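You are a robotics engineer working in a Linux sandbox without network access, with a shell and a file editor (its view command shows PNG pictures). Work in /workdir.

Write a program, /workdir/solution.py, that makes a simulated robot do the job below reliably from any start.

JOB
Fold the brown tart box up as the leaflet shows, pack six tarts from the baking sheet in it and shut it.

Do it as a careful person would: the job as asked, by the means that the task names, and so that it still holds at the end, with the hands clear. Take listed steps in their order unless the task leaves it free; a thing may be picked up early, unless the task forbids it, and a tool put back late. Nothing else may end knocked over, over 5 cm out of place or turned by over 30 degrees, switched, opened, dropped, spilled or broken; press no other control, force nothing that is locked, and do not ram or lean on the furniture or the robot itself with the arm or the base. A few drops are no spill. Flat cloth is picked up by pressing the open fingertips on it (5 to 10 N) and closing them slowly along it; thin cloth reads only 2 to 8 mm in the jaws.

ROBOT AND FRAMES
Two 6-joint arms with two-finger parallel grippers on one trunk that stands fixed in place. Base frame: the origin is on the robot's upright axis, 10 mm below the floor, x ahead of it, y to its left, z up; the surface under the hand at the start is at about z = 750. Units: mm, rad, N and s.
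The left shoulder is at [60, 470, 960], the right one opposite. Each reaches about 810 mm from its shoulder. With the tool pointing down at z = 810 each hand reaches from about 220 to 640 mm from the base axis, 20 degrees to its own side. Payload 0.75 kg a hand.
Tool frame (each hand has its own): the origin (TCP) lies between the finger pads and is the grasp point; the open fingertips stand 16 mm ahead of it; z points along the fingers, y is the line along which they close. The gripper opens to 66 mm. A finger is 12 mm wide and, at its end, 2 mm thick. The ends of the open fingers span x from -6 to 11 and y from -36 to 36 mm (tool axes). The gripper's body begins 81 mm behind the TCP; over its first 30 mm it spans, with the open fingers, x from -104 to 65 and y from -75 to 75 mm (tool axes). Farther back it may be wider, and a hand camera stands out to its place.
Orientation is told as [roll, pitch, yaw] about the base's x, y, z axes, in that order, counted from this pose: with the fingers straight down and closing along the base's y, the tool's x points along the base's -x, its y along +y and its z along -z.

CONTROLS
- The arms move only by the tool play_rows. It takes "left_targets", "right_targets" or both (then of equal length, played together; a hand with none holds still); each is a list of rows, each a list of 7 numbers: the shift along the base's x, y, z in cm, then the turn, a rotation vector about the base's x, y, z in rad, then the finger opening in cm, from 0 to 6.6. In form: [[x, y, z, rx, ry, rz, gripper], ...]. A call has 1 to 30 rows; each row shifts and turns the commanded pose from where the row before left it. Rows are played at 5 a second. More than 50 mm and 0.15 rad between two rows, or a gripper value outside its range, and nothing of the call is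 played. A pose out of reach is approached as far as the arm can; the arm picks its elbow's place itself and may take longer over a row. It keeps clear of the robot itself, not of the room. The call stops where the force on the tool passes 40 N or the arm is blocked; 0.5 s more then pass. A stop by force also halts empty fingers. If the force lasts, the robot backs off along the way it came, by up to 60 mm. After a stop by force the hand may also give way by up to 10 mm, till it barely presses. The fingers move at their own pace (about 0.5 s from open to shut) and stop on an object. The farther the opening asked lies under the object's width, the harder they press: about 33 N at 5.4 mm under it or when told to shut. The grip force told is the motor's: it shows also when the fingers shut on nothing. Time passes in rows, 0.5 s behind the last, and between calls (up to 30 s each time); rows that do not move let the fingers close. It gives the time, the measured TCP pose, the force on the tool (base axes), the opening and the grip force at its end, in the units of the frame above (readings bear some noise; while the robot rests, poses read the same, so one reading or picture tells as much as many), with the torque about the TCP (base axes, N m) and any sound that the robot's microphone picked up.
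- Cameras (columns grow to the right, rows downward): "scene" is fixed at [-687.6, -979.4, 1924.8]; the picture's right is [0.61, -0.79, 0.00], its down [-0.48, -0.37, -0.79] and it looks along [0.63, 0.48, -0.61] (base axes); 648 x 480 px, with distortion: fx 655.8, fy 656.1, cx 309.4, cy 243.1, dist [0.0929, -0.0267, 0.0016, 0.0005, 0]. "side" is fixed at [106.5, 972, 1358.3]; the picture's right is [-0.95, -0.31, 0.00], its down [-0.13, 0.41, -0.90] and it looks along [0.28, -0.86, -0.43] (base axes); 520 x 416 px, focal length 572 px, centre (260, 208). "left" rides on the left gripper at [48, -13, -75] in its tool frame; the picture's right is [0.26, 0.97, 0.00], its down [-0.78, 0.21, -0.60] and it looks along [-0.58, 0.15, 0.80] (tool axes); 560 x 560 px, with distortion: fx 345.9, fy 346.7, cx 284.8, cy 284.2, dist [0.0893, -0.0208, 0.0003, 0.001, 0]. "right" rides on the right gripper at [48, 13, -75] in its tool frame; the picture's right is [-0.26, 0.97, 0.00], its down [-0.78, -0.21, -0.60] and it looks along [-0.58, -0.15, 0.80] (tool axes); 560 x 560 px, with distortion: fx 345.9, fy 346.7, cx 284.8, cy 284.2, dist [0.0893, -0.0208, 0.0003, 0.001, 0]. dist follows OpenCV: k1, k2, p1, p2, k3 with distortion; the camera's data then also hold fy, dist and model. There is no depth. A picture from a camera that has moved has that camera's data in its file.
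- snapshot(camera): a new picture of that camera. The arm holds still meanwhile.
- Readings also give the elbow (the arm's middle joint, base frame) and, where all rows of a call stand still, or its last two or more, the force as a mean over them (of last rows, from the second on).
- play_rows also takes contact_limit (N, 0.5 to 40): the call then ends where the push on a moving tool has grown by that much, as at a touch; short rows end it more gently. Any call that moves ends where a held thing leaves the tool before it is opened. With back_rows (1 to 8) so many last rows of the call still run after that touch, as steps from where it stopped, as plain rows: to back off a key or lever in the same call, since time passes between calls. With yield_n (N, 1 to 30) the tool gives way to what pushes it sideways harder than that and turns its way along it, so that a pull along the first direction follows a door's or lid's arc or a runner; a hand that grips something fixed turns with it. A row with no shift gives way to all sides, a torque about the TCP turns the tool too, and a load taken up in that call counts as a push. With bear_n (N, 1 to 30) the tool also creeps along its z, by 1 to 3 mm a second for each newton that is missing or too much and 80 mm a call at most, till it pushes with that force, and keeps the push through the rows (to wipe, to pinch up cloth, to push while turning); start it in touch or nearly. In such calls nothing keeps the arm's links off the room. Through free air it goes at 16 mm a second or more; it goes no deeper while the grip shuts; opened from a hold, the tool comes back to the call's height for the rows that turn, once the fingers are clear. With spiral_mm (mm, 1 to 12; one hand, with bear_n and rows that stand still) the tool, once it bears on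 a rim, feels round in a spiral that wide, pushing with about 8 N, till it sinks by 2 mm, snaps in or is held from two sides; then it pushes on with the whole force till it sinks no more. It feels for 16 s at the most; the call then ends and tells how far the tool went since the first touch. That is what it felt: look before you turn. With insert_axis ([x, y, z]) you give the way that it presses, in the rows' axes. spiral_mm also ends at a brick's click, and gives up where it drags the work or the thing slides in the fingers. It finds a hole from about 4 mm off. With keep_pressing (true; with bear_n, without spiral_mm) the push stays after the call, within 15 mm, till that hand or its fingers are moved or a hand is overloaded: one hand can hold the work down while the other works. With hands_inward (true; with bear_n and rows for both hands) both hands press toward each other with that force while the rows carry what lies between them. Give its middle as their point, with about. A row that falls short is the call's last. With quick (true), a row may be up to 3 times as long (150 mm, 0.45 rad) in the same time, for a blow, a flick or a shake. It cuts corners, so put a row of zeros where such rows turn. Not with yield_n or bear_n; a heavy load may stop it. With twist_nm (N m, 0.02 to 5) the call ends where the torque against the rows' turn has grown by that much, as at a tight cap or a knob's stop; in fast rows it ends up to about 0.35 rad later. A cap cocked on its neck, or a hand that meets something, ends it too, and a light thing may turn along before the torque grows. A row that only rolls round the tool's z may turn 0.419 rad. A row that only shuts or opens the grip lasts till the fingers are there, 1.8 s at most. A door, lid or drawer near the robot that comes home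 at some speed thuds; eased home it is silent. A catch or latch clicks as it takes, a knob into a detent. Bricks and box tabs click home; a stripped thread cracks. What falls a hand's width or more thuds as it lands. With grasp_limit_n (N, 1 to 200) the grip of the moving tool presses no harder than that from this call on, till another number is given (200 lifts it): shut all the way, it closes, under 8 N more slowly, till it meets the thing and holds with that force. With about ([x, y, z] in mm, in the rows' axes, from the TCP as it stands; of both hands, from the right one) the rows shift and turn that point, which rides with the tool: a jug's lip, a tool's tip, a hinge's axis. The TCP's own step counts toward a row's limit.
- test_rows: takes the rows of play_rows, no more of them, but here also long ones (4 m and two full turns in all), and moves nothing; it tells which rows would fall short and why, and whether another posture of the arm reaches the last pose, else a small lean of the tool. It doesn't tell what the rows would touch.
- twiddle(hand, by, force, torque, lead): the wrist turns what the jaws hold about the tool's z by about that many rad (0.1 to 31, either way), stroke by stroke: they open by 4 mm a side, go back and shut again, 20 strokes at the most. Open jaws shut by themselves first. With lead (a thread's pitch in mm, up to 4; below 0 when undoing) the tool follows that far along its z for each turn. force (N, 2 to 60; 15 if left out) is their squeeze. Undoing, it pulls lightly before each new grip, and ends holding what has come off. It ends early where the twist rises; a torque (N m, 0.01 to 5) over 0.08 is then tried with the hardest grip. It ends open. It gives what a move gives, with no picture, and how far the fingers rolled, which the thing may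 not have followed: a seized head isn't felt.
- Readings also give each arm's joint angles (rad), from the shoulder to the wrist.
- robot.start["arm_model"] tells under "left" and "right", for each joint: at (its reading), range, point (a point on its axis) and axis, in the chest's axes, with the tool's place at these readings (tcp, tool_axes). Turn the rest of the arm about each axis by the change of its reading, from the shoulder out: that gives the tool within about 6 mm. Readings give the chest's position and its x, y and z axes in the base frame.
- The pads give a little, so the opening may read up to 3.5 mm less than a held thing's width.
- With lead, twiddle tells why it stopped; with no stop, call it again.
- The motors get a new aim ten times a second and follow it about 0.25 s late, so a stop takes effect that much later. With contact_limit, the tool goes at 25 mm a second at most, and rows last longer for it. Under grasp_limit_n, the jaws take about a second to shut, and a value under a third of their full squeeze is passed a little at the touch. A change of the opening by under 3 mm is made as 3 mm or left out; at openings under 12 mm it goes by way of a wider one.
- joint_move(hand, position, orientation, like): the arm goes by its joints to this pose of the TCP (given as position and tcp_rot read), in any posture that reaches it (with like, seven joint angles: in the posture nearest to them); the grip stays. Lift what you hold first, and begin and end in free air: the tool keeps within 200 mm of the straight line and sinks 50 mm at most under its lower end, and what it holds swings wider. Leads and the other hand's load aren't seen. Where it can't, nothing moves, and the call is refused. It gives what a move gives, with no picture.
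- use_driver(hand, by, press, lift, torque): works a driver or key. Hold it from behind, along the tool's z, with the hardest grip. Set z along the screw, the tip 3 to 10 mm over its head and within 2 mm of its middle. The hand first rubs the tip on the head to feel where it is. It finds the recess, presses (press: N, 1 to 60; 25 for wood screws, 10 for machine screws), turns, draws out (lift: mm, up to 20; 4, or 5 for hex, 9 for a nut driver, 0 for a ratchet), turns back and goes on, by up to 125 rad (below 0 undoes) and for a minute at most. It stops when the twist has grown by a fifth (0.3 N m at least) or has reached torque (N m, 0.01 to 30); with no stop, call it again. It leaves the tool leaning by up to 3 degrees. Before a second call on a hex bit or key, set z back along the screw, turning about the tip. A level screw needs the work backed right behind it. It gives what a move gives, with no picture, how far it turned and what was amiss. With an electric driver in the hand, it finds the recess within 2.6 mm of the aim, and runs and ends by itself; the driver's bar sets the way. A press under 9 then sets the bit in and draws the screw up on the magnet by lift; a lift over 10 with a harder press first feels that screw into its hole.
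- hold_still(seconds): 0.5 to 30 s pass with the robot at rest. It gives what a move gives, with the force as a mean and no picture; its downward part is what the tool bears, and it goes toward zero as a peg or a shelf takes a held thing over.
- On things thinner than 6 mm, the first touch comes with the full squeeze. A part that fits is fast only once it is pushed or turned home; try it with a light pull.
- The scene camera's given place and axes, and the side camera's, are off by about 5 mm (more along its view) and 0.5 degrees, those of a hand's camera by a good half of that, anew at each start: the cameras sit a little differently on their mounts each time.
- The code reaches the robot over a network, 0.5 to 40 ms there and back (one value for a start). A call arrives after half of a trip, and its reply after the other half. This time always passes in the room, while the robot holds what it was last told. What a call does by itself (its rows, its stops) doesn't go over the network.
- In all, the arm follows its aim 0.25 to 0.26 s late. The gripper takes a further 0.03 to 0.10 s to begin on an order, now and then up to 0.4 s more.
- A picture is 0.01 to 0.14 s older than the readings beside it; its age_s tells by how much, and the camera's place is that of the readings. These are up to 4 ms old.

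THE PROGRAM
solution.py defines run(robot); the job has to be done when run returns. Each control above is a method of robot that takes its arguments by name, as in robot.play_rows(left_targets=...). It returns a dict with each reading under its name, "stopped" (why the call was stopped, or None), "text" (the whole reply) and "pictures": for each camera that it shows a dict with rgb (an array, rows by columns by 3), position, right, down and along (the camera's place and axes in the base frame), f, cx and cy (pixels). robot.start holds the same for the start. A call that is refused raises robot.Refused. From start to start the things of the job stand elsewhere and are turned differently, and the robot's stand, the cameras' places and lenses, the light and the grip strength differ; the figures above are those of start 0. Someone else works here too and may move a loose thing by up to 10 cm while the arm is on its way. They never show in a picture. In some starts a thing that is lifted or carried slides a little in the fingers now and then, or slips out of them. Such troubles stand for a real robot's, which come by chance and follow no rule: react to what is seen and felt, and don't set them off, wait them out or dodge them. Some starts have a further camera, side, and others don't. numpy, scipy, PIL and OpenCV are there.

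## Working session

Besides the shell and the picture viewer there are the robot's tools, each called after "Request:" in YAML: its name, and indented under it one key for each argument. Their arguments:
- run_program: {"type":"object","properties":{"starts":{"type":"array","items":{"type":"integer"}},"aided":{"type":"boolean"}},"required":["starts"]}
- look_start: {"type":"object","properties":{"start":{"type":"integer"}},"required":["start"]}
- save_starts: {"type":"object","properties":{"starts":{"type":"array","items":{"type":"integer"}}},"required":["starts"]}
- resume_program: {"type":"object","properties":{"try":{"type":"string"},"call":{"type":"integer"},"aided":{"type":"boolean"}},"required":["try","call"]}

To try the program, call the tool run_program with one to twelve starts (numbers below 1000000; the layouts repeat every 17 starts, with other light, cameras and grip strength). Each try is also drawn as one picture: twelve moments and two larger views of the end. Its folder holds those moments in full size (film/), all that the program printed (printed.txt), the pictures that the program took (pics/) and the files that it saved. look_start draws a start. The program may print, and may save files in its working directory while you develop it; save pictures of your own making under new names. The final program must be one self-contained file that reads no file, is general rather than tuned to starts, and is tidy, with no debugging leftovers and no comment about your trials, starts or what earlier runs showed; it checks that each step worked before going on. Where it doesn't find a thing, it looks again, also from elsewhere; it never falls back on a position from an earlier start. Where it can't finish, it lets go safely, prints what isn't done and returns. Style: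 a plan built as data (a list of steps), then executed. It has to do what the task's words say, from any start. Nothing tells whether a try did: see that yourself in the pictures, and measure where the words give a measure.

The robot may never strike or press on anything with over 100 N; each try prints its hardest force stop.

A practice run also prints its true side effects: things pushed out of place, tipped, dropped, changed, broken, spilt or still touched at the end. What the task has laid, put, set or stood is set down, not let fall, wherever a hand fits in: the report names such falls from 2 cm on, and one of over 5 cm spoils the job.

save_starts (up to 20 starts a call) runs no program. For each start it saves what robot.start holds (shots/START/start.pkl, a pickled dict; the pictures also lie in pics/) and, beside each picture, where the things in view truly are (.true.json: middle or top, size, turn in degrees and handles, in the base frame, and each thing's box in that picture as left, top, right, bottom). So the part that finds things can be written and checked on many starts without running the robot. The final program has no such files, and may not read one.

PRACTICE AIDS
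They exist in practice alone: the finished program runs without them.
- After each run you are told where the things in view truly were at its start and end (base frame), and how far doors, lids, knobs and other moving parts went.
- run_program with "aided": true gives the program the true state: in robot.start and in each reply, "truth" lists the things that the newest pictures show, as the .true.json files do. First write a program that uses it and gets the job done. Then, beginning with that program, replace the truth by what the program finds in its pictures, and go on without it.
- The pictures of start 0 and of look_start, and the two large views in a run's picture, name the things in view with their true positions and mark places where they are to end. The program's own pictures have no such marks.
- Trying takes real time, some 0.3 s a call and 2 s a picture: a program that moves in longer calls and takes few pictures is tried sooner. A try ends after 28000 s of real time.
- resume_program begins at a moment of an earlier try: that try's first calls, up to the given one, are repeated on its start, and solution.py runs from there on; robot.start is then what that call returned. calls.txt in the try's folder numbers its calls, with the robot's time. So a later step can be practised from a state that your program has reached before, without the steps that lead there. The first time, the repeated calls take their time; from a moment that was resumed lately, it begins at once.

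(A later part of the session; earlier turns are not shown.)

View /workdir/pics/m_scene0.png

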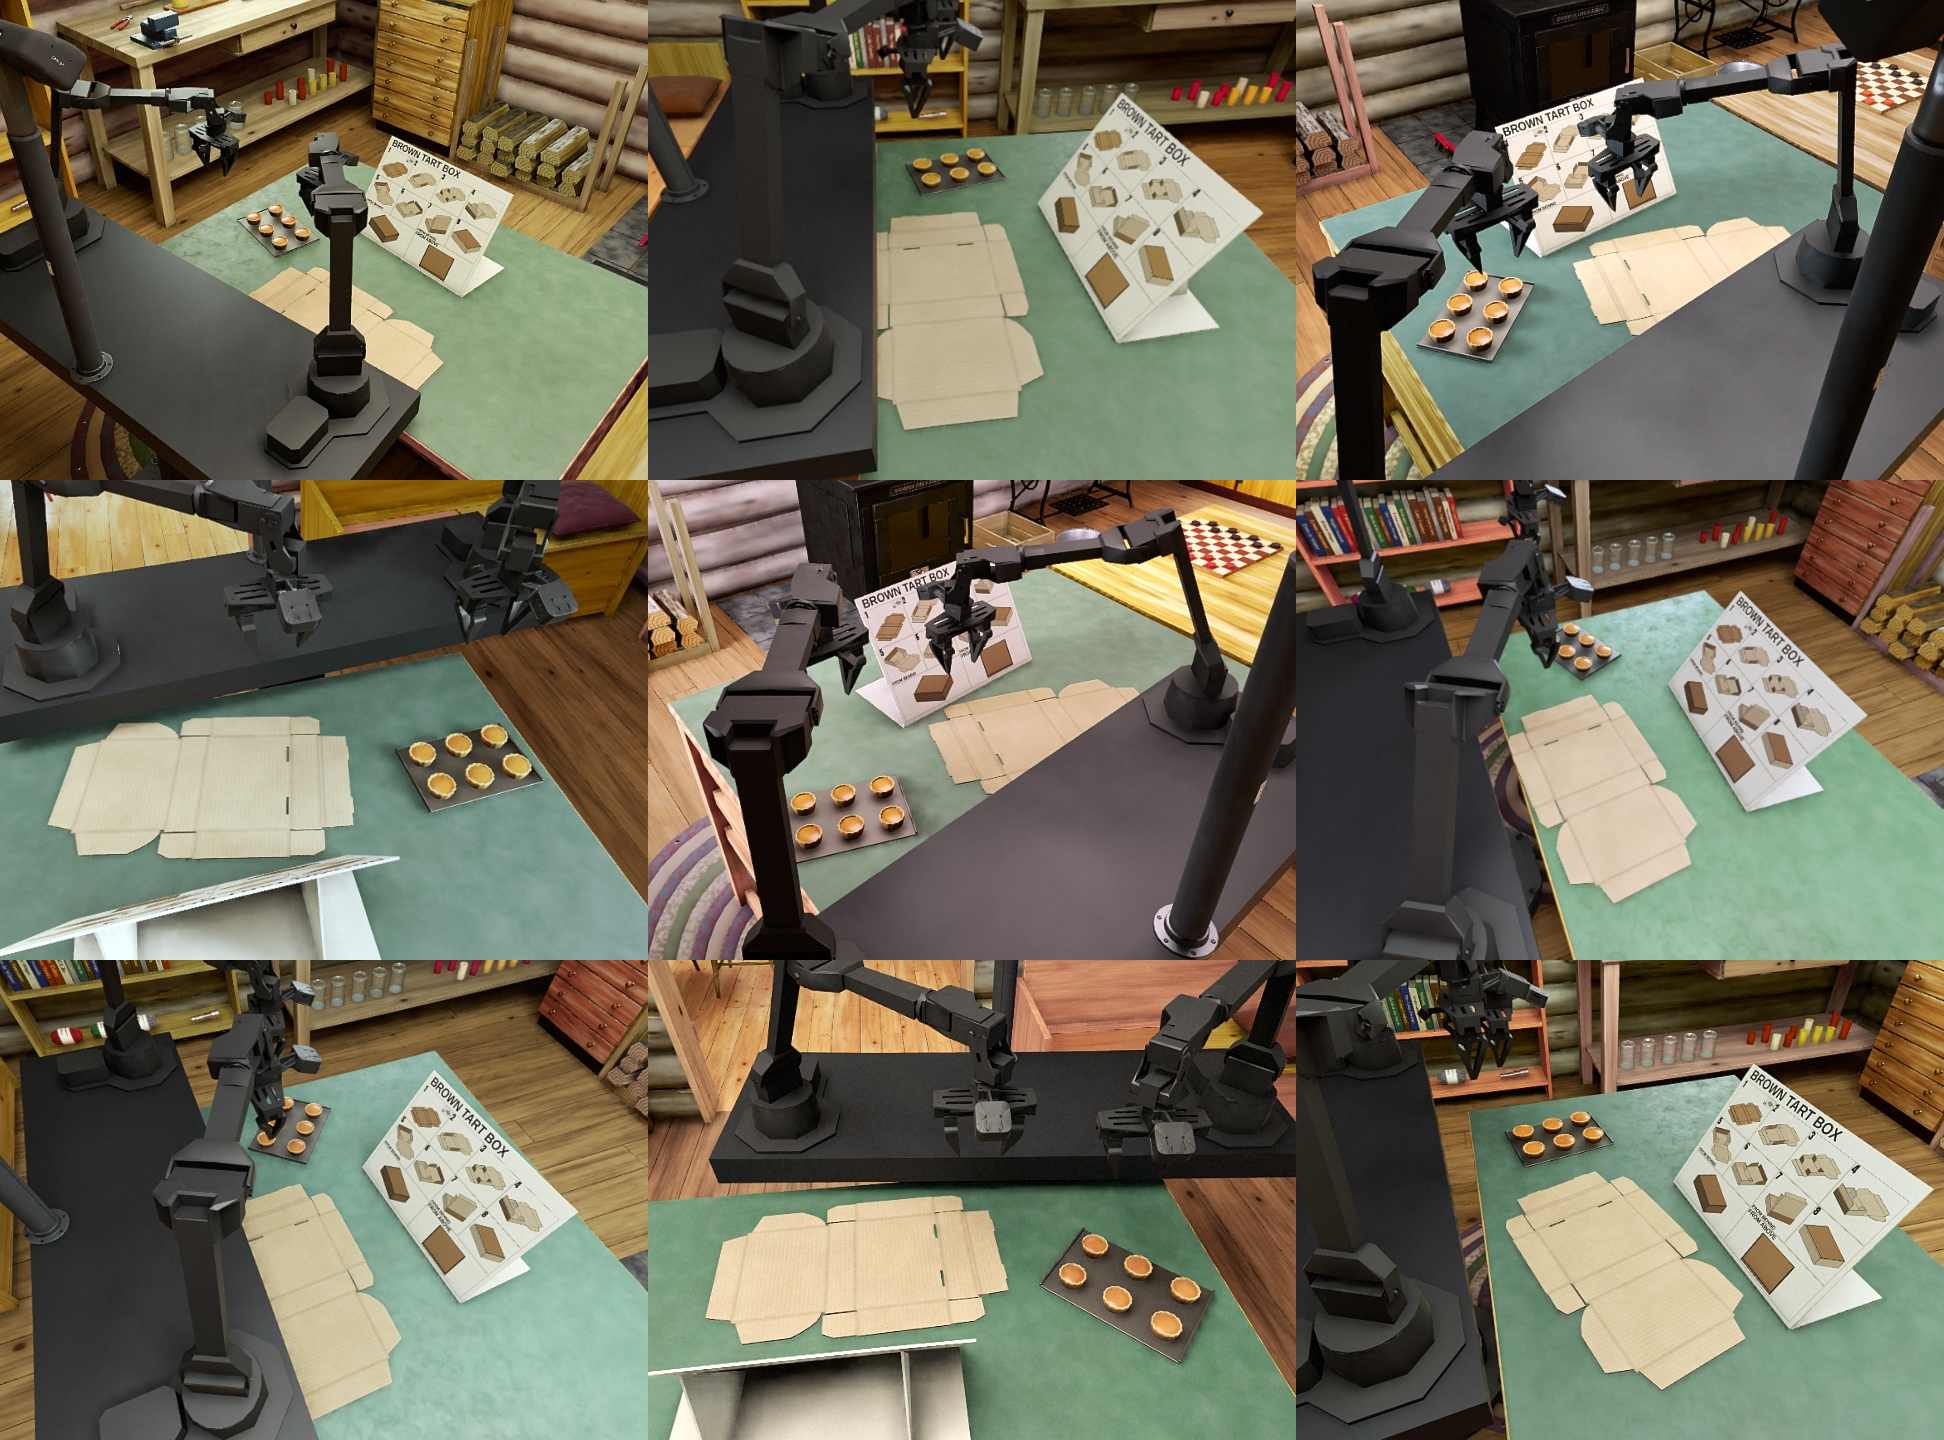

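View /workdir/pics/m_scene1.png

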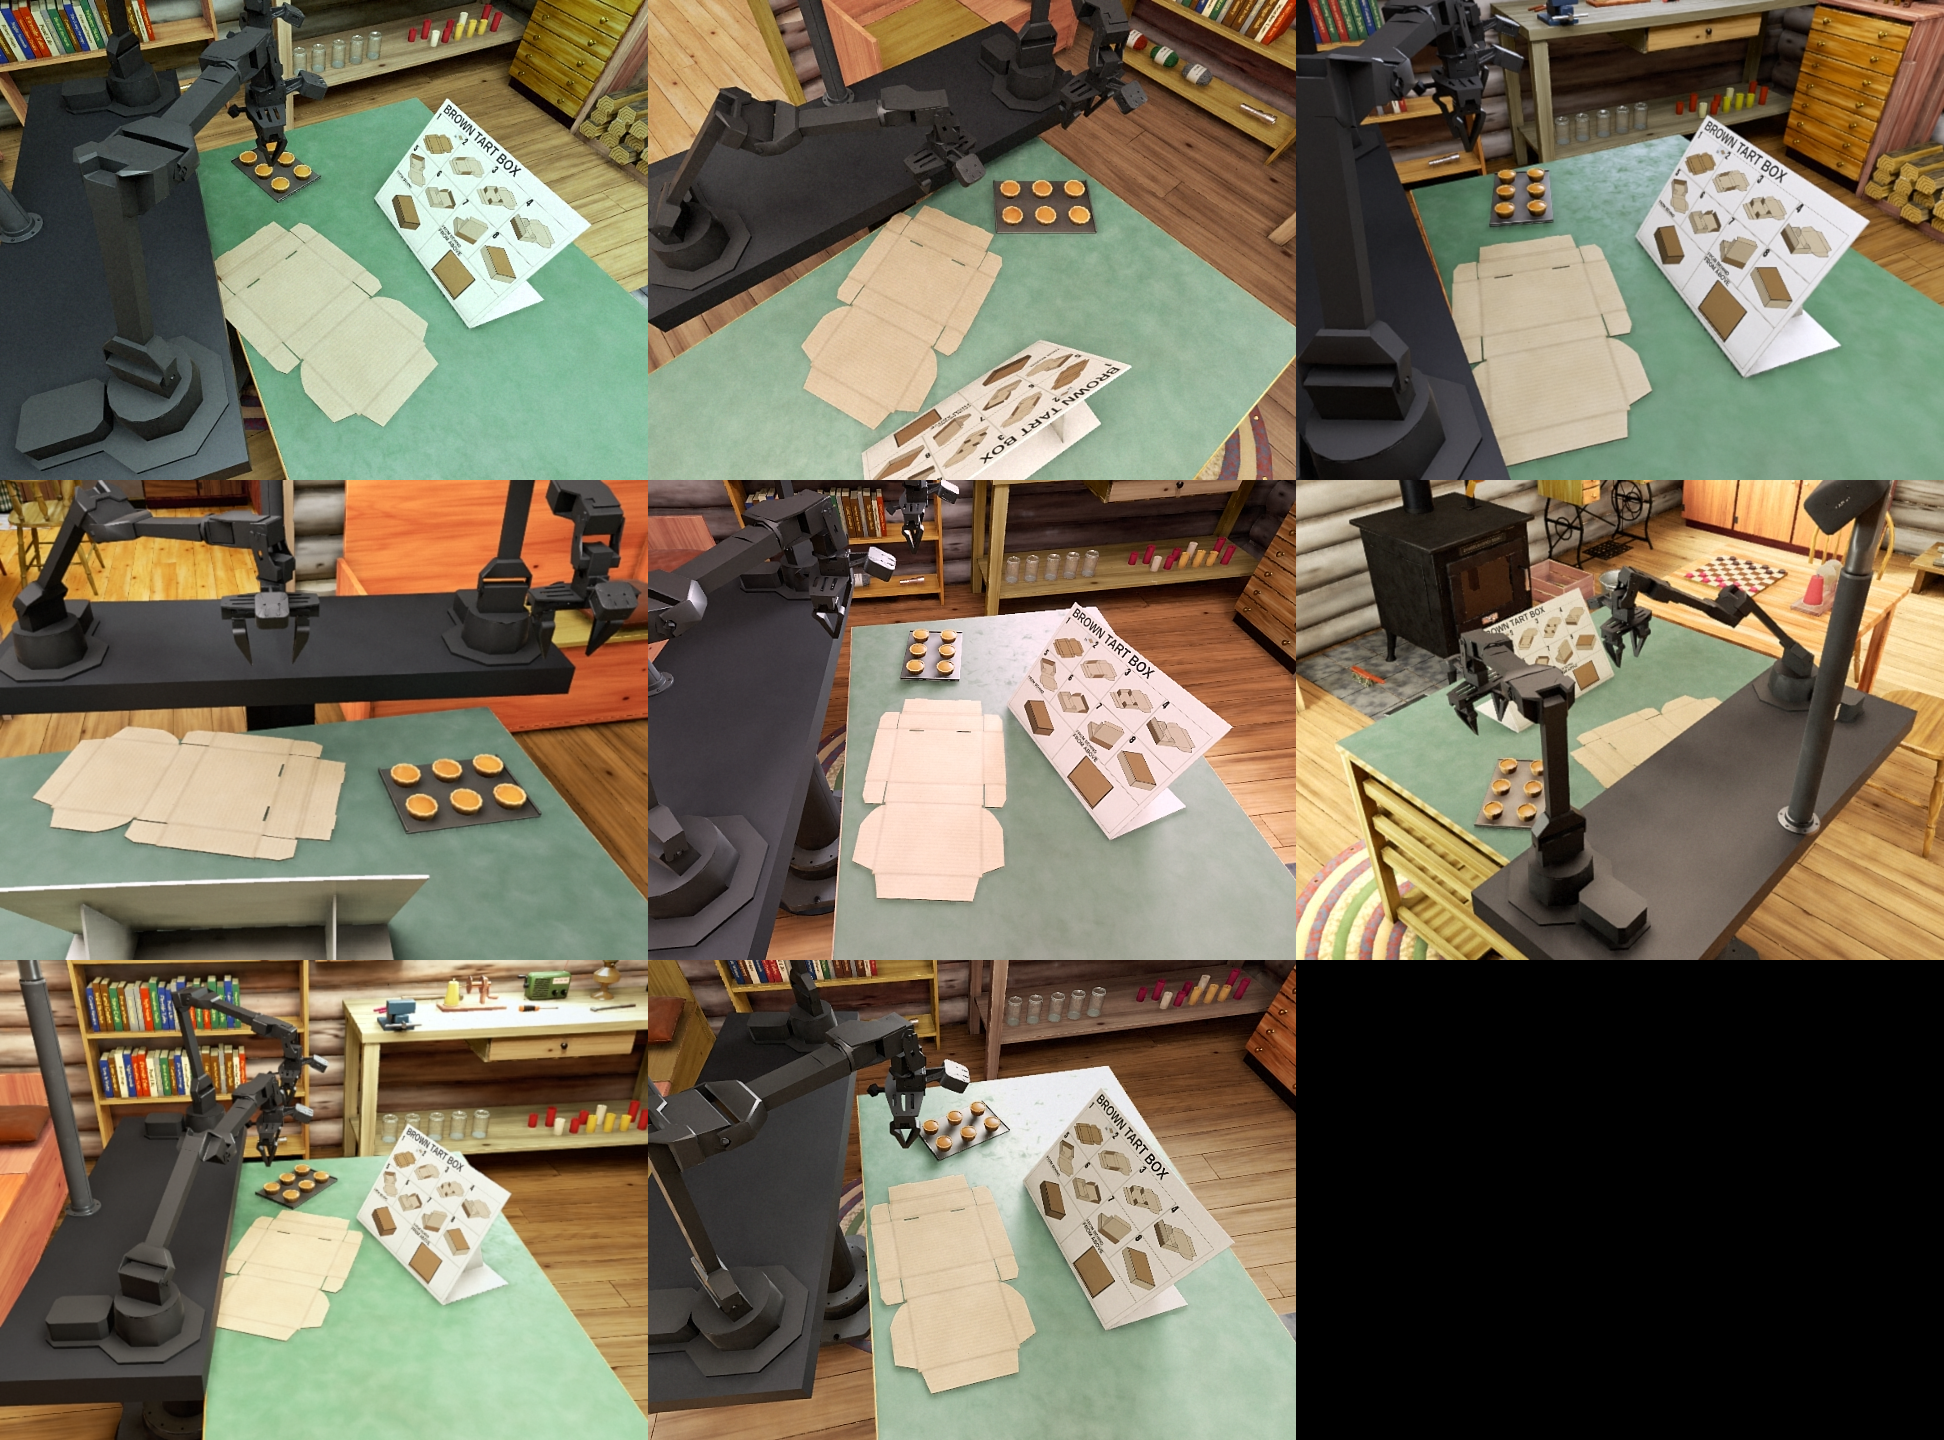

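View /workdir/pics/m_right0.png

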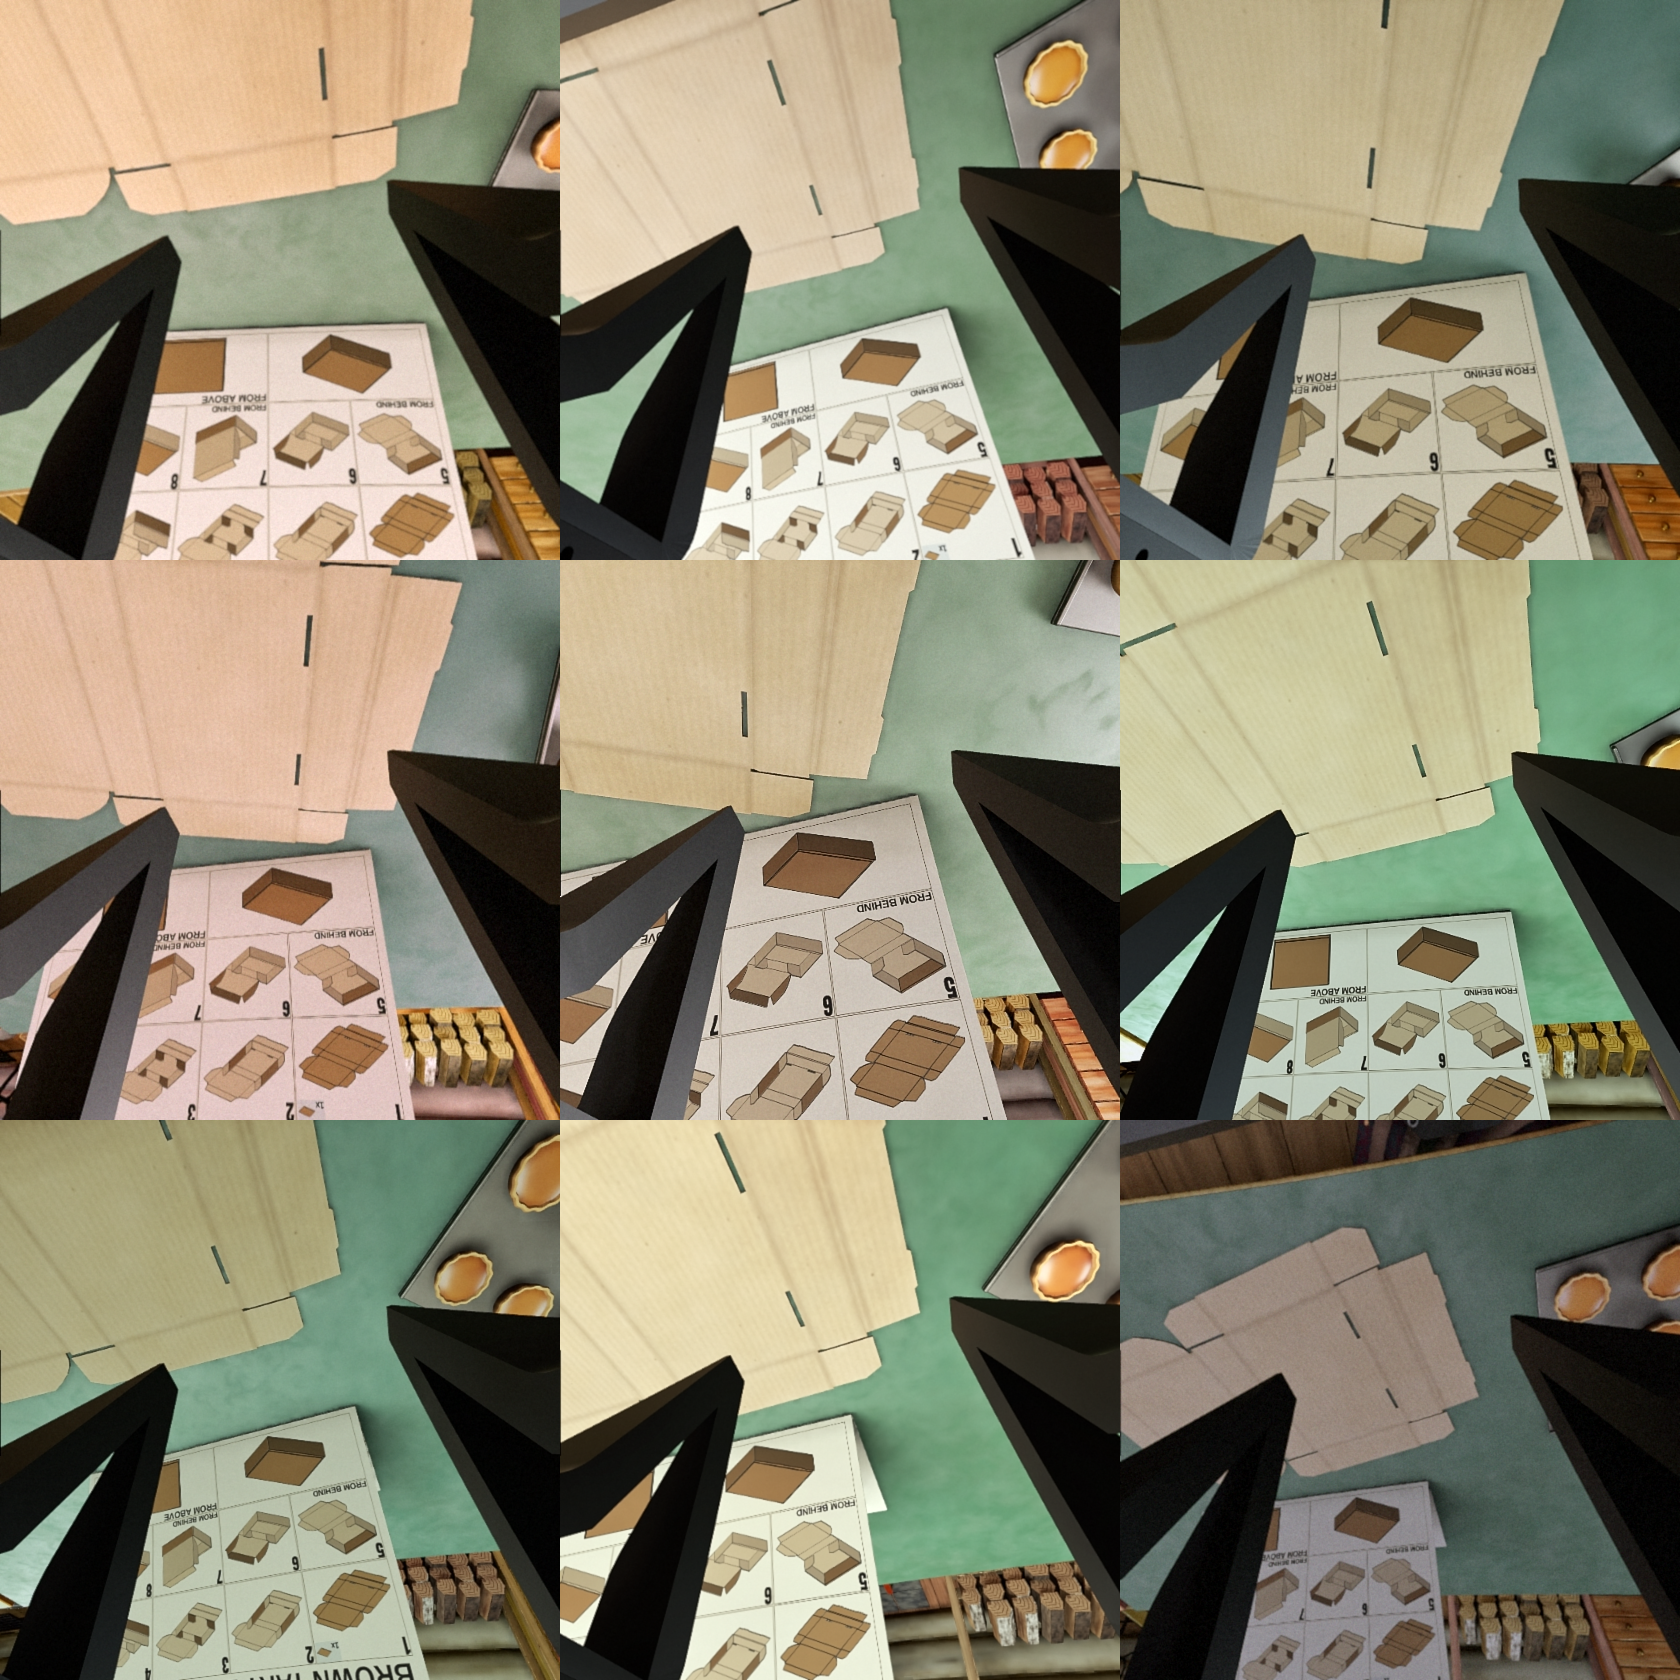

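```bash
mkdir -p /workdir/dev && cd /workdir && cat > dev/lib0.py <<'E'
import numpy as np, json, pickle, os, time
from scipy.spatial.transform import Rotation as Rot
np.set_printoptions(precision=2, suppress=True, linewidth=200)
R0 = np.diag([-1.0, 1.0, -1.0])
def rpy(r,p,y): return Rot.from_euler('xyz',[r,p,y]).as_matrix()@R0
class Rig:
    def __init__(s, robot):
        s.robot=robot; s.last=robot.start
        s.cmd={h:[*s.pose(h), s.last[h+'_finger_gap']] for h in ('left','right')}
    def pose(s,h):
        return np.array(s.last[h+'_position'],float), rpy(*s.last[h+'_tcp_rot'])
    def go(s, speed=30, turn=0.12, hold=0, **kw):
        goals={h:kw.pop(h) for h in ('left','right') if h in kw}
        n=1
        for h,(p,R,g) in goals.items():
            c=s.cmd[h]
            n=max(n,int(np.ceil(np.linalg.norm(p-c[0])/speed)),int(np.ceil(Rot.from_matrix(R@c[1].T).magnitude()/turn)))
        rows={}
        for h,(p,R,g) in goals.items():
            c=s.cmd[h]
            row=list((np.array(p)-c[0])/n/10)+list(Rot.from_matrix(R@c[1].T).as_rotvec()/n)+[min(g,66)/10]
            rows[h]=[[float(v) for v in row]]*n+[[0]*6+[min(g,66)/10]]*hold
            s.cmd[h]=[np.array(p,float),R,g]
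        for i in range(0,n+hold,30):
            s.last=s.robot.play_rows(**{h+'_targets':r[i:i+30] for h,r in rows.items()},**kw)
            if s.last['stopped']: print('STOP',s.last['stopped'])
        for h in goals:
            p,R=s.pose(h)
            print(h,'t',s.last['clock'],'cmd',s.cmd[h][0],'err',p-s.cmd[h][0],'rot',np.degrees(Rot.from_matrix(R@s.cmd[h][1].T).as_rotvec()),'F',s.last[h+'_ft_force'],'gap',s.last[h+'_finger_gap'])
        return s.last
E
cat > dev/e1.py <<'E'
def run(robot):
    print(os.getcwd(), os.listdir('.'))
    print([a for a in dir(robot) if not a.startswith('_')])
    r=Rig(robot)
    print(json.dumps(robot.start.get('truth')))
    o=r.go(right=([330,-250,1050],rpy(0,-0.3,0.15),66))
    print(o['text']); print(list(o.keys()), list(o['pictures'].keys()))
    o=robot.snapshot(camera='right'); print(o['text']); print(list(o.keys()))
    for y in (-120,-230,-340):
        for z in (960,):
            r.go(right=([500,y,z],rpy(0,-0.4,0.15),66))
            o=robot.snapshot(camera='right')
    print(json.dumps(o.get('truth')))
    for y in (-150,-300,-450):
        r.go(right=([300,y,1050],rpy(0,0.2,0.0),66))
        o=robot.snapshot(camera='right')
        print(json.dumps(o.get('truth')))
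    for g in (0,20,40):
        r.go(right=([300,-250,950],rpy(0,0.0,0.0),g),left=([300,-90,900],rpy(-1.2,0,0)@Rot.from_euler('z',1.57).as_matrix(),66),hold=3)
        o=robot.snapshot(camera='right')
        o=robot.snapshot(camera='left')
    for g in (0,20,66):
        r.go(right=([300,-250,900],rpy(0,0.0,1.57),g),hold=3)
        o=robot.snapshot(camera='left')
E
cat dev/lib0.py dev/e1.py > solution.py
```

```text
(no output)
```

Request:
run_program:
  starts: [0]
  aided: true

```text
start 0: the program ran to its end; ended at 26 s after 29 calls; force stops 0; side effects: none; picture: runs/002_start0/film.png
truly, at the start (base frame, mm): brown tart box middle [293.0, -237.0, 751.0], turned 176.0 degrees; tart middle [535.0, 5.0, 764.0], turned -140.0 degrees; brown tart box inside top [293.0, -238.0, 753.0], turned 176.0 degrees; tart middle [558.0, 76.0, 764.0], turned 146.0 degrees; tart middle [460.0, 29.0, 764.0], turned -103.0 degrees; tart middle [506.0, 173.0, 764.0], turned 109.0 degrees; tart middle [483.0, 101.0, 764.0], turned -177.0 degrees; tart middle [581.0, 148.0, 764.0], turned 72.0 degrees; brown tart box left side middle [425.0, -246.0, 751.0], turned to 0.0 degrees (shut 90.0, open 0.0); brown tart box left front ear middle [433.0, -139.0, 751.0], turned to -0.0 degrees (shut 90.0, open 0.0); brown tart box front wall middle [301.0, -130.0, 751.0], turned to -0.0 degrees (shut 90.0, open 0.0); brown tart box wall top middle [303.0, -101.0, 751.0], turned to -0.0 degrees (shut 90.0, open 0.0); brown tart box inner wall middle [305.0, -72.0, 751.0], turned to -0.0 degrees (shut 90.0, open 0.0); baking sheet middle [520.0, 89.0, 755.0], turned 162.0 degrees; brown tart box left back ear middle [417.0, -353.0, 751.0], turned to 0.0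 degrees (shut 90.0, open 0.0); brown tart box back wall middle [285.0, -344.0, 751.0], turned to -0.0 degrees (shut 90.0, open 0.0)
truly, at the end (base frame, mm): brown tart box middle [293.0, -237.0, 751.0], turned 176.0 degrees; tart middle [535.0, 5.0, 764.0], turned -140.0 degrees; brown tart box inside top [293.0, -238.0, 753.0], turned 176.0 degrees; tart middle [558.0, 76.0, 764.0], turned 146.0 degrees; tart middle [460.0, 29.0, 764.0], turned -103.0 degrees; tart middle [506.0, 173.0, 764.0], turned 109.0 degrees; tart middle [483.0, 101.0, 764.0], turned -177.0 degrees; tart middle [581.0, 148.0, 764.0], turned 72.0 degrees; brown tart box wall top middle [303.0, -101.0, 751.0], turned to -0.0 degrees (shut 90.0, open 0.0); brown tart box inner wall middle [305.0, -72.0, 751.0], turned to -0.0 degrees (shut 90.0, open 0.0); brown tart box front wall middle [301.0, -130.0, 751.0], turned to -0.0 degrees (shut 90.0, open 0.0); brown tart box back wall middle [285.0, -344.0, 751.0], turned to -0.0 degrees (shut 90.0, open 0.0); brown tart box left side middle [425.0, -246.0, 751.0], turned to 0.0 degrees (shut 90.0, open 0.0); brown tart box right side middle [161.0, -227.0, 751.0], turned to -0.0 degrees (shut 90.0, open 0.0); brown tart box left front ear middle [433.0, -139.0, 751.0], turned to -0.0 degrees (shut 90.0, open 0.0); brown tart box left back ear middle [417.0, -353.0, 751.0], turned to 0.0 degrees (shut 90.0, open 0.0)
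truly, parts that move: brown tart box left side turns from 90 (shut) to 0 (open) degrees: 0 at the start, 0 to 0 on the way, 0 at the end; brown tart box left front ear turns from 90 (shut) to 0 (open) degrees: -0 at the start, -0 to -0 on the way, -0 at the end; brown tart box front wall turns from 90 (shut) to 0 (open) degrees: -0 at the start, -0 to -0 on the way, -0 at the end; brown tart box wall top turns from 90 (shut) to 0 (open) degrees: -0 at the start, -0 to -0 on the way, -0 at the end; brown tart box inner wall turns from 90 (shut) to 0 (open) degrees: -0 at the start, -0 to -0 on the way, -0 at the end; brown tart box left back ear turns from 90 (shut) to 0 (open) degrees: 0 at the start, 0 to 0 on the way, 0 at the end; brown tart box back wall turns from 90 (shut) to 0 (open) degrees: -0 at the start, -0 to -0 on the way, -0 at the end; brown tart box left lid wing turns from 90 (shut) to 0 (open) degrees: 0 at the start, 0 to 0 on the way, 0 at the end
is": [-1.0, 0.07, 0.0], "pivot": [284.0, -369.0, 751.0], "now": 0.0, "shut_open": [90.0, 0.0]}, {"name": "baking sheet", "centre": [520.0, 89.0, 755.0], "size": [155.0, 226.0, 10.0], "yaw": 162.0, "tilt": 0, "foot_top_z": [750.0, 759.0]}, {"name": "brown tart box left lid wing", "centre": [399.0, -457.0, 751.0], "handles": [[414.0, -470.0, 751.0]], "moves": "turns", "axis": [-0.07, -1.0, 0.0], "pivot": [380.0, -453.0, 751.0], "now": 0.0, "shut_open": [90.0, 0.0]}, {"name": "brown tart box lid flap", "centre": [271.0, -543.0, 751.0], "handles": [[270.0, -556.0, 751.0]], "moves": "turns", "axis": [-1.0, 0.07, 0.0], "pivot": [272.0, -521.0, 751.0], "now": 0.0, "shut_open": [90.0, 0.0]}, {"name": "brown tart box back wall", "centre": [285.0, -344.0, 751.0], "moves": "turns", "axis": [-1.0, 0.07, 0.0], "pivot":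 [287.0, -318.0, 751.0], "now": -0.0, "shut_open": [90.0, 0.0]}, {"name": "brown tart box left back ear", "centre": [417.0, -353.0, 751.0], "handles": [[405.0, -374.0, 751.0]], "moves": "turns", "axis": [-1.0, 0.07, 0.0], "pivot": [420.0, -324.0, 751.0], "now": 0.0, "shut_open": [90.0, 0.0]}, {"name": "brown tart box inner wall", "centre": [305.0, -72.0, 751.0], "handles": [[306.0, -55.0, 751.0]], "moves": "turns", "axis": [1.0, -0.07, 0.0], "pivot": [303.0, -97.0, 751.0], "now": -0.0, "shut_open": [90.0, 0.0]}, {"name": "brown tart box left side", "centre": [425.0, -246.0, 751.0], "moves": "turns", "axis": [-0.07, -1.0, 0.0], "pivot": [399.0, -244.0, 751.0], "now": 0.0, "shut_open": [90.0, 0.0]}]
left t 16.1 cmd [300. -90. 900.] err [-0.5  3.6 -0.8] rot [ 0.56  0.66 -0.35] F [-4.9, 5.9, 3.0] gap 65.9
right t 16.1 cmd [ 300. -250.  950.] err [-3.  -3.7  1.7] rot [ 0.17  0.11 -0.  ] F [-4.1, -5.1, -1.0] gap 0.0
left t 17.6 cmd [300. -90. 900.] err [-0.5  3.6 -0.9] rot [ 0.56  0.66 -0.35] F [-5.3, 6.2, 3.0] gap 65.9
right t 17.6 cmd [ 300. -250.  950.] err [-2.  -2.9  1.8] rot [-0.11 -0.23 -0.17] F [-3.6, -3.7, -1.3] gap 20.2
left t 19.2 cmd [300. -90. 900.] err [-0.5  3.6 -0.9] rot [ 0.56  0.66 -0.35] F [-4.6, 6.5, 2.1] gap 65.9
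right t 19.2 cmd [ 300. -250.  950.] err [-2.  -2.8  1.8] rot [-0.12 -0.23 -0.29] F [-2.8, -2.9, -1.4] gap 40.0
right t 23.2 cmd [ 300. -250.  900.] err [-0.9  0.2  5.2] rot [0.52 1.03 0.12] F [-1.0, -0.6, 2.0] gap 0.0
right t 24.8 cmd [ 300. -250.  900.] err [-0.9  0.2  5.2] rot [0.52 1.03 0.12] F [-0.8, -0.4, 3.2] gap 20.2
right t 26.3 cmd [ 300. -250.  900.] err [-0.9  0.2  5.2] rot [0.52 1.03 0.12] F [-0.5, -0.3, 2.7] gap 65.5
```

```bash
cd /workdir && ls -R runs | head -80; cut -c1-900 runs/002_start0/printed.txt; cat runs/002_start0/calls.txt | cut -c1-200
```

```text
runs:
002_start0

runs/002_start0:
calls.txt
film
film.png
pics
printed.txt
solution.py

runs/002_start0/film:
00_0s.png
01_0s.png
02_6s.png
03_6s.png
04_12s.png
05_12s.png
06_18s.png
07_18s.png
08_23s.png
09_23s.png
10_26s.png
11_26s.png

runs/002_start0/pics:
000_left.json
000_left.png
000_right.json
000_right.png
000_scene.json
000_scene.png
000_side.json
000_side.png
002_right.json
002_right.png
004_right.json
004_right.png
006_right.json
006_right.png
009_right.json
009_right.png
011_right.json
011_right.png
013_right.json
013_right.png
016_right.json
016_right.png
018_right.json
018_right.png
019_left.json
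019_left.png
022_right.json
022_right.png
023_left.json
023_left.png
025_right.json
025_right.png
026_left.json
026_left.png
029_left.json
029_left.png
031_left.json
031_left.png
033_left.json
033_left.png
/workdir/runs/002_start0 ['.link', 'solution.py', 'printed.txt', 'pics']
['Refused', 'start']
[{"name": "brown tart box", "centre": [293.0, -237.0, 751.0], "size": [213.0, 163.0, 3.0], "yaw": 176.0, "tilt": 0, "foot_top_z": [750.0, 753.0]}, {"name": "tart", "centre": [535.0, 5.0, 764.0], "size": [48.0, 47.0, 21.0], "yaw": -140.0, "tilt": 0, "foot_top_z": [754.0, 775.0]}, {"name": "brown tart box inside", "top": [293.0, -238.0, 753.0], "size": [186.0, 126.0], "yaw": 176.0}, {"name": "tart", "centre": [558.0, 76.0, 764.0], "size": [48.0, 47.0, 21.0], "yaw": 146.0, "tilt": 0, "foot_top_z": [754.0, 775.0]}, {"name": "tart", "centre": [460.0, 29.0, 764.0], "size": [48.0, 47.0, 21.0], "yaw": -103.0, "tilt": 0, "foot_top_z": [754.0, 775.0]}, {"name": "tart", "centre": [506.0, 173.0, 764.0], "size": [48.0, 47.0, 21.0], "yaw": 109.0, "tilt": 0, "foot_top_z": [754.0, 775.0]}, {"name": "tart", "centre": [483.0, 101.0, 764.0], "size": [48.0, 47.0, 21.0], "yaw": -177.0, "tilt": 0, "foot_top_z
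right t 1.2 cmd [ 330. -250. 1050.] err [ 1.8  0.9 -0.8] rot [ 0.08  0.59 -0.24] F [4.8, 4.0, 2.3] gap 65.9
clock: 1.2
left_position: [375.5, 180.8, 1010.6]
left_tcp_rot: [0.012, 0.012, -0.004]
left_ft_force: [-1.8, 1.8, -1.8]
left_moment: [-0.13, -0.18, -0.01]
left_finger_gap: 65.9
left_gripper_force: 0.1
left_joint angles: [0.742, 0.253, 0.0, 1.403, 0.0, 1.504, 0.737]
left_elbow: [158.1, 380.1, 1235.9]
right_position: [331.8, -249.1, 1049.2]
right_tcp_rot: [0.003, -0.29, 0.145]
right_ft_force: [4.8, 4.0, 2.3]
right_moment: [-0.04, 0.18, -0.06]
right_finger_gap: 65.9
right_gripper_force: 0.1
right_joint angles: [0.777, -0.185, 0.0, 1.84, -0.175, 1.255, 0.667]
right_elbow: [61.9, -468.1, 1266.1]
right joints allow a turn about the tool's z of: [2.269, -3.665]
chest position: [-0.0, 0.0, 959.9]
chest axes: [[1.0, 0.0, 0.0], [0.0, 1.0, 0.0], [0.0, 0.0, 1.0]]
['stopped', 'text', 'clock', 'left_position', 'left_tcp_rot', 'left_ft_force', 'left_moment', 'left_finger_gap', 'left_gripper_force', 'left_joint angles', 'left_elbow', 'right_position', 'right_tcp_rot', 'right_ft_force', 'right_moment', 'right_finger_gap', 'right_gripper_force', 'right_joint angles', 'right_elbow', "right joints allow a turn about the tool's z of", 'chest position', 'chest axes', 'truth', 'pictures'] []
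taken
['stopped', 'text', 'taken', 'truth', 'pictures']
right t 3.3 cmd [ 500. -120.  960.] err [-4.2  0.1 -2.6] rot [0.05 0.36 0.33] F [-8.0, -7.7, -2.1] gap 65.9
right t 4.7 cmd [ 500. -230.  960.] err [ 0.4  0.2 -7.6] rot [-0.63  0.95  0.09] F [8.9, 6.0, 1.0] gap 65.9
right t 6.0 cmd [ 500. -340.  960.] err [ 0.7  0.5 -5.2] rot [-0.05  1.04  0.27] F [8.6, 3.9, 0.0] gap 65.9
[{"name": "brown tart box", "centre": [293.0, -237.0, 751.0], "size": [213.0, 163.0, 3.0], "yaw": 176.0, "tilt": 0, "foot_top_z": [750.0, 753.0]}, {"name": "tart", "centre": [535.0, 5.0, 764.0], "size": [48.0, 47.0, 21.0], "yaw": -140.0, "tilt": 0, "foot_top_z": [754.0, 775.0]}, {"name": "brown tart box inside", "top": [293.0, -238.0, 753.0], "size": [186.0, 126.0], "yaw": 176.0}, {"name": "tart", "centre": [558.0, 76.0, 764.0], "size": [48.0, 47.0, 21.0], "yaw": 146.0, "tilt": 0, "foot_top_z": [754.0, 775.0]}, {"name": "tart", "centre": [460.0, 29.0, 764.0], "size": [48.0, 47.0, 21.0], "yaw": -103.0, "tilt": 0, "foot_top_z": [754.0, 775.0]}, {"name": "tart", "centre": [506.0, 173.0, 764.0], "size": [48.0, 47.0, 21.0], "yaw": 109.0, "tilt": 0, "foot_top_z": [754.0, 775.0]}, {"name": "tart", "centre": [483.0, 101.0, 764.0], "size": [48.0, 47.0, 21.0], "yaw": -177.0, "tilt": 0, "foot_top_z
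right t 8.6 cmd [ 300. -150. 1050.] err [-1.2 -2.1  1. ] rot [-0.28 -0.63 -0.17] F [-4.8, -6.6, -3.9] gap 65.9
[{"name": "brown tart box", "centre": [293.0, -237.0, 751.0], "size": [213.0, 163.0, 3.0], "yaw": 176.0, "tilt": 0, "foot_top_z": [750.0, 753.0]}, {"name": "tart", "centre": [535.0, 5.0, 764.0], "size": [48.0, 47.0, 21.0], "yaw": -140.0, "tilt": 0, "foot_top_z": [754.0, 775.0]}, {"name": "brown tart box inside", "top": [293.0, -238.0, 753.0], "size": [186.0, 126.0], "yaw": 176.0}, {"name": "tart", "centre": [558.0, 76.0, 764.0], "size": [48.0, 47.0, 21.0], "yaw": 146.0, "tilt": 0, "foot_top_z": [754.0, 775.0]}, {"name": "tart", "centre": [460.0, 29.0, 764.0], "size": [48.0, 47.0, 21.0], "yaw": -103.0, "tilt": 0, "foot_top_z": [754.0, 775.0]}, {"name": "tart", "centre": [506.0, 173.0, 764.0], "size": [48.0, 47.0, 21.0], "yaw": 109.0, "tilt": 0, "foot_top_z": [754.0, 775.0]}, {"name": "tart", "centre": [483.0, 101.0, 764.0], "size": [48.0, 47.0, 21.0], "yaw": -177.0, "tilt": 0, "foot_top_z
right t 10.2 cmd [ 300. -300. 1050.] err [-1.4  2.1  1.5] rot [-0.11  0.11 -0.32] F [6.0, 4.0, 3.1] gap 65.9
[{"name": "brown tart box", "centre": [293.0, -237.0, 751.0], "size": [213.0, 163.0, 3.0], "yaw": 176.0, "tilt": 0, "foot_top_z": [750.0, 753.0]}, {"name": "tart", "centre": [535.0, 5.0, 764.0], "size": [48.0, 47.0, 21.0], "yaw": -140.0, "tilt": 0, "foot_top_z": [754.0, 775.0]}, {"name": "brown tart box inside", "top": [293.0, -238.0, 753.0], "size": [186.0, 126.0], "yaw": 176.0}, {"name": "tart", "centre": [558.0, 76.0, 764.0], "size": [48.0, 47.0, 21.0], "yaw": 146.0, "tilt": 0, "foot_top_z": [754.0, 775.0]}, {"name": "tart", "centre": [460.0, 29.0, 764.0], "size": [48.0, 47.0, 21.0], "yaw": -103.0, "tilt": 0, "foot_top_z": [754.0, 775.0]}, {"name": "tart", "centre": [506.0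, 173.0, 764.0], "size": [48.0, 47.0, 21.0], "yaw": 109.0, "tilt": 0, "foot_top_z": [754.0, 775.0]}, {"name": "tart", "centre": [483.0, 101.0, 764.0], "size": [48.0, 47.0, 21.0], "yaw": -177.0, "tilt": 0, "foot_top_z
right t 11.7 cmd [ 300. -450. 1050.] err [ 1.   1.6 -0.1] rot [ 0.79 -0.17 -0.16] F [6.7, -0.3, 1.6] gap 65.9
[{"name": "brown tart box", "centre": [293.0, -237.0, 751.0], "size": [213.0, 163.0, 3.0], "yaw": 176.0, "tilt": 0, "foot_top_z": [750.0, 753.0]}, {"name": "tart", "centre": [535.0, 5.0, 764.0], "size": [48.0, 47.0, 21.0], "yaw": -140.0, "tilt": 0, "foot_top_z": [754.0, 775.0]}, {"name": "brown tart box inside", "top": [293.0, -238.0, 753.0], "size": [186.0, 126.0], "yaw": 176.0}, {"name": "tart", "centre": [558.0, 76.0, 764.0], "size": [48.0, 47.0, 21.0], "yaw": 146.0, "tilt": 0, "foot_top_z": [754.0, 775.0]}, {"name": "tart", "centre": [460.0, 29.0, 764.0], "size": [48.0, 47.0, 21.0], "yaw": -103.0, "tilt": 0, "foot_top_z": [754.0, 775.0]}, {"name": "tart", "centre": [506.0, 173.0, 764.0], "size": [48.0, 47.0, 21.0], "yaw": 109.0, "tilt": 0, "foot_top_z": [754.0, 775.0]}, {"name": "tart", "centre": [483.0, 101.0, 764.0], "size": [48.0, 47.0, 21.0], "yaw": -177.0, "tilt": 0, "foot_top_z
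left t 16.1 cmd [300. -90. 900.] err [-0.5  3.6 -0.8] rot [ 0.56  0.66 -0.35] F [-4.9, 5.9, 3.0] gap 65.9
right t 16.1 cmd [ 300. -250.  950.] err [-3.  -3.7  1.7] rot [ 0.17  0.11 -0.  ] F [-4.1, -5.1, -1.0] gap 0.0
left t 17.6 cmd [300. -90. 900.] err [-0.5  3.6 -0.9] rot [ 0.56  0.66 -0.35] F [-5.3, 6.2, 3.0] gap 65.9
right t 17.6 cmd [ 300. -250.  950.] err [-2.  -2.9  1.8] rot [-0.11 -0.23 -0.17] F [-3.6, -3.7, -1.3] gap 20.2
left t 19.2 cmd [300. -90. 900.] err [-0.5  3.6 -0.9] rot [ 0.56  0.66 -0.35] F [-4.6, 6.5, 2.1] gap 65.9
right t 19.2 cmd [ 300. -250.  950.] err [-2.  -2.8  1.8] rot [-0.12 -0.23 -0.29] F [-2.8, -2.9, -1.4] gap 40.0
right t 23.2 cmd [ 300. -250.  900.] err [-0.9  0.2  5.2] rot [0.52 1.03 0.12] F [-1.0, -0.6, 2.0] gap 0.0
right t 24.8 cmd [ 300. -250.  900.] err [-0.9  0.2  5.2] rot [0.52 1.03 0.12] F [-0.8, -0.4, 3.2] gap 20.2
right t 26.3 cmd [ 300. -250.  900.] err [-0.9  0.2  5.2] rot [0.52 1.03 0.12] F [-0.5, -0.3, 2.7] gap 65.5
1 1.2 s play_rows
2 1.2 s snapshot
3 3.3 s play_rows
4 3.4 s snapshot
5 4.7 s play_rows
6 4.7 s snapshot
7 6.0 s play_rows
8 6.1 s snapshot
9 8.6 s play_rows
10 8.6 s snapshot
11 10.2 s play_rows
12 10.2 s snapshot
13 11.7 s play_rows
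14 11.7 s snapshot
15 16.1 s play_rows
16 16.1 s snapshot
17 16.1 s snapshot
18 17.6 s play_rows
19 17.7 s snapshot
20 17.7 s snapshot
21 19.2 s play_rows
22 19.2 s snapshot
23 19.3 s snapshot
24 23.2 s play_rows
25 23.2 s snapshot
26 24.8 s play_rows
27 24.8 s snapshot
28 26.3 s play_rows
29 26.4 s snapshot
```

View /workdir/runs/002_start0/film.png

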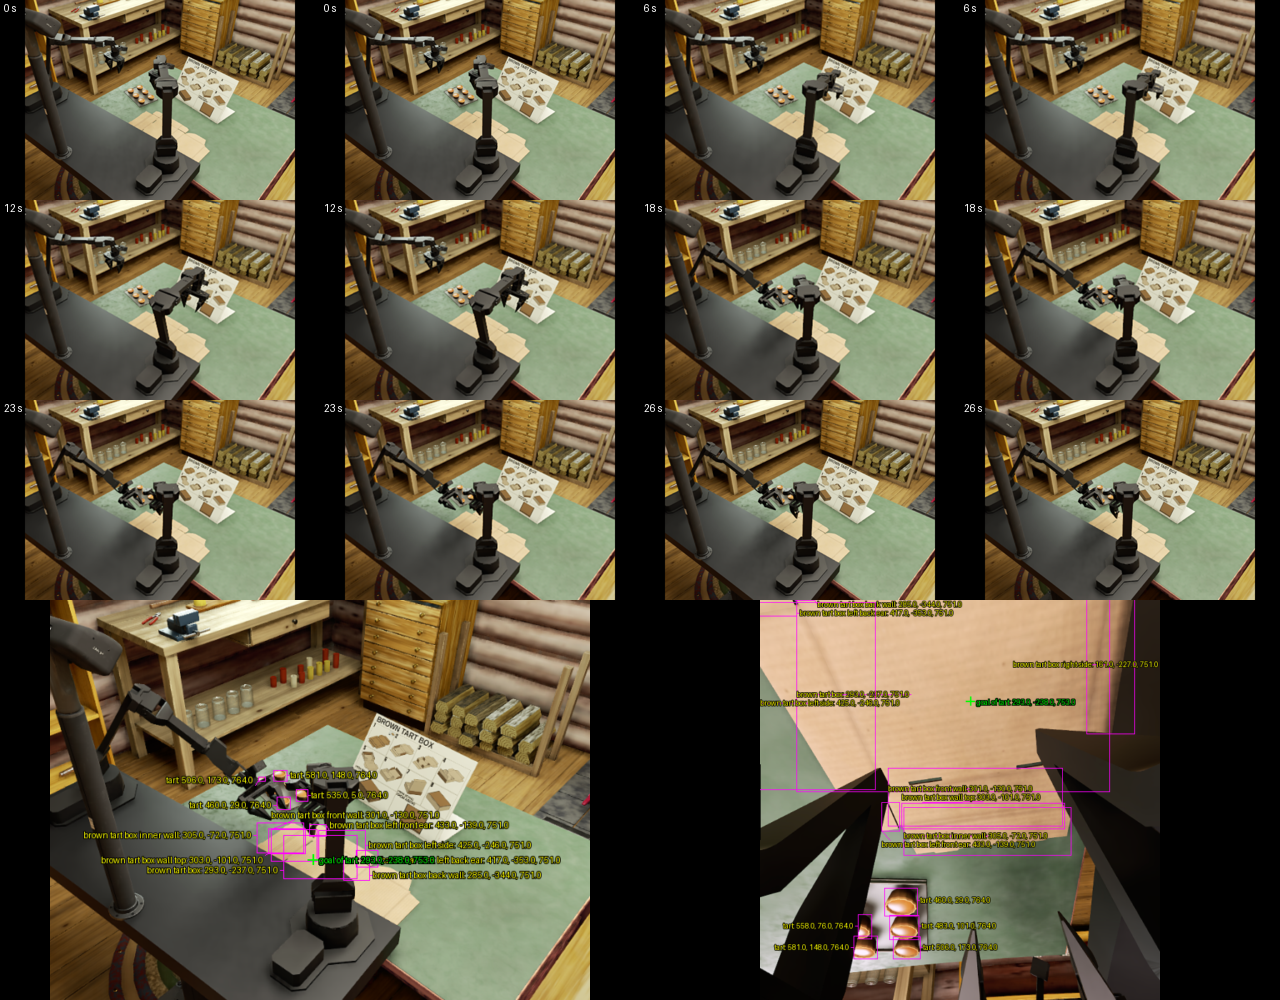

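```bash
cd /workdir && cat > dev/mont.py <<'E'
#!/usr/bin/env python3
import sys,glob,os
from PIL import Image,ImageDraw
# mont.py out cols size [rot] files...
out,cols,size=sys.argv[1],int(sys.argv[2]),int(sys.argv[3])
fs=sys.argv[4:]
rot=False
if fs[0]=='rot': rot=True; fs=fs[1:]
rows=(len(fs)+cols-1)//cols
ims=[Image.open(f).convert('RGB') for f in fs]
ims=[i.resize((size,int(size*i.height/i.width)),Image.LANCZOS) for i in ims]
h=max(i.height for i in ims)
M=Image.new('RGB',(size*cols,h*rows))
for k,(f,i) in enumerate(zip(fs,ims)):
    if rot and ('left' in f or 'right' in f): i=i.rotate(180)
    d=ImageDraw.Draw(i); t=os.path.basename(f)[:-4]; d.rectangle([0,0,7*len(t),12],fill=(0,0,0)); d.text((2,0),t,fill=(255,255,0))
    M.paste(i,(size*(k%cols),h*(k//cols)))
M.save(out,quality=90)
E
chmod +x dev/mont.py; P=runs/002_start0/pics; dev/mont.py pics/a.jpg 2 840 rot $P/002_right.png $P/004_right.png $P/006_right.png $P/009_right.png; dev/mont.py pics/b.jpg 4 480 $P/01[1-9]*.png $P/0[23]*.png
```

```text
(no output)
```

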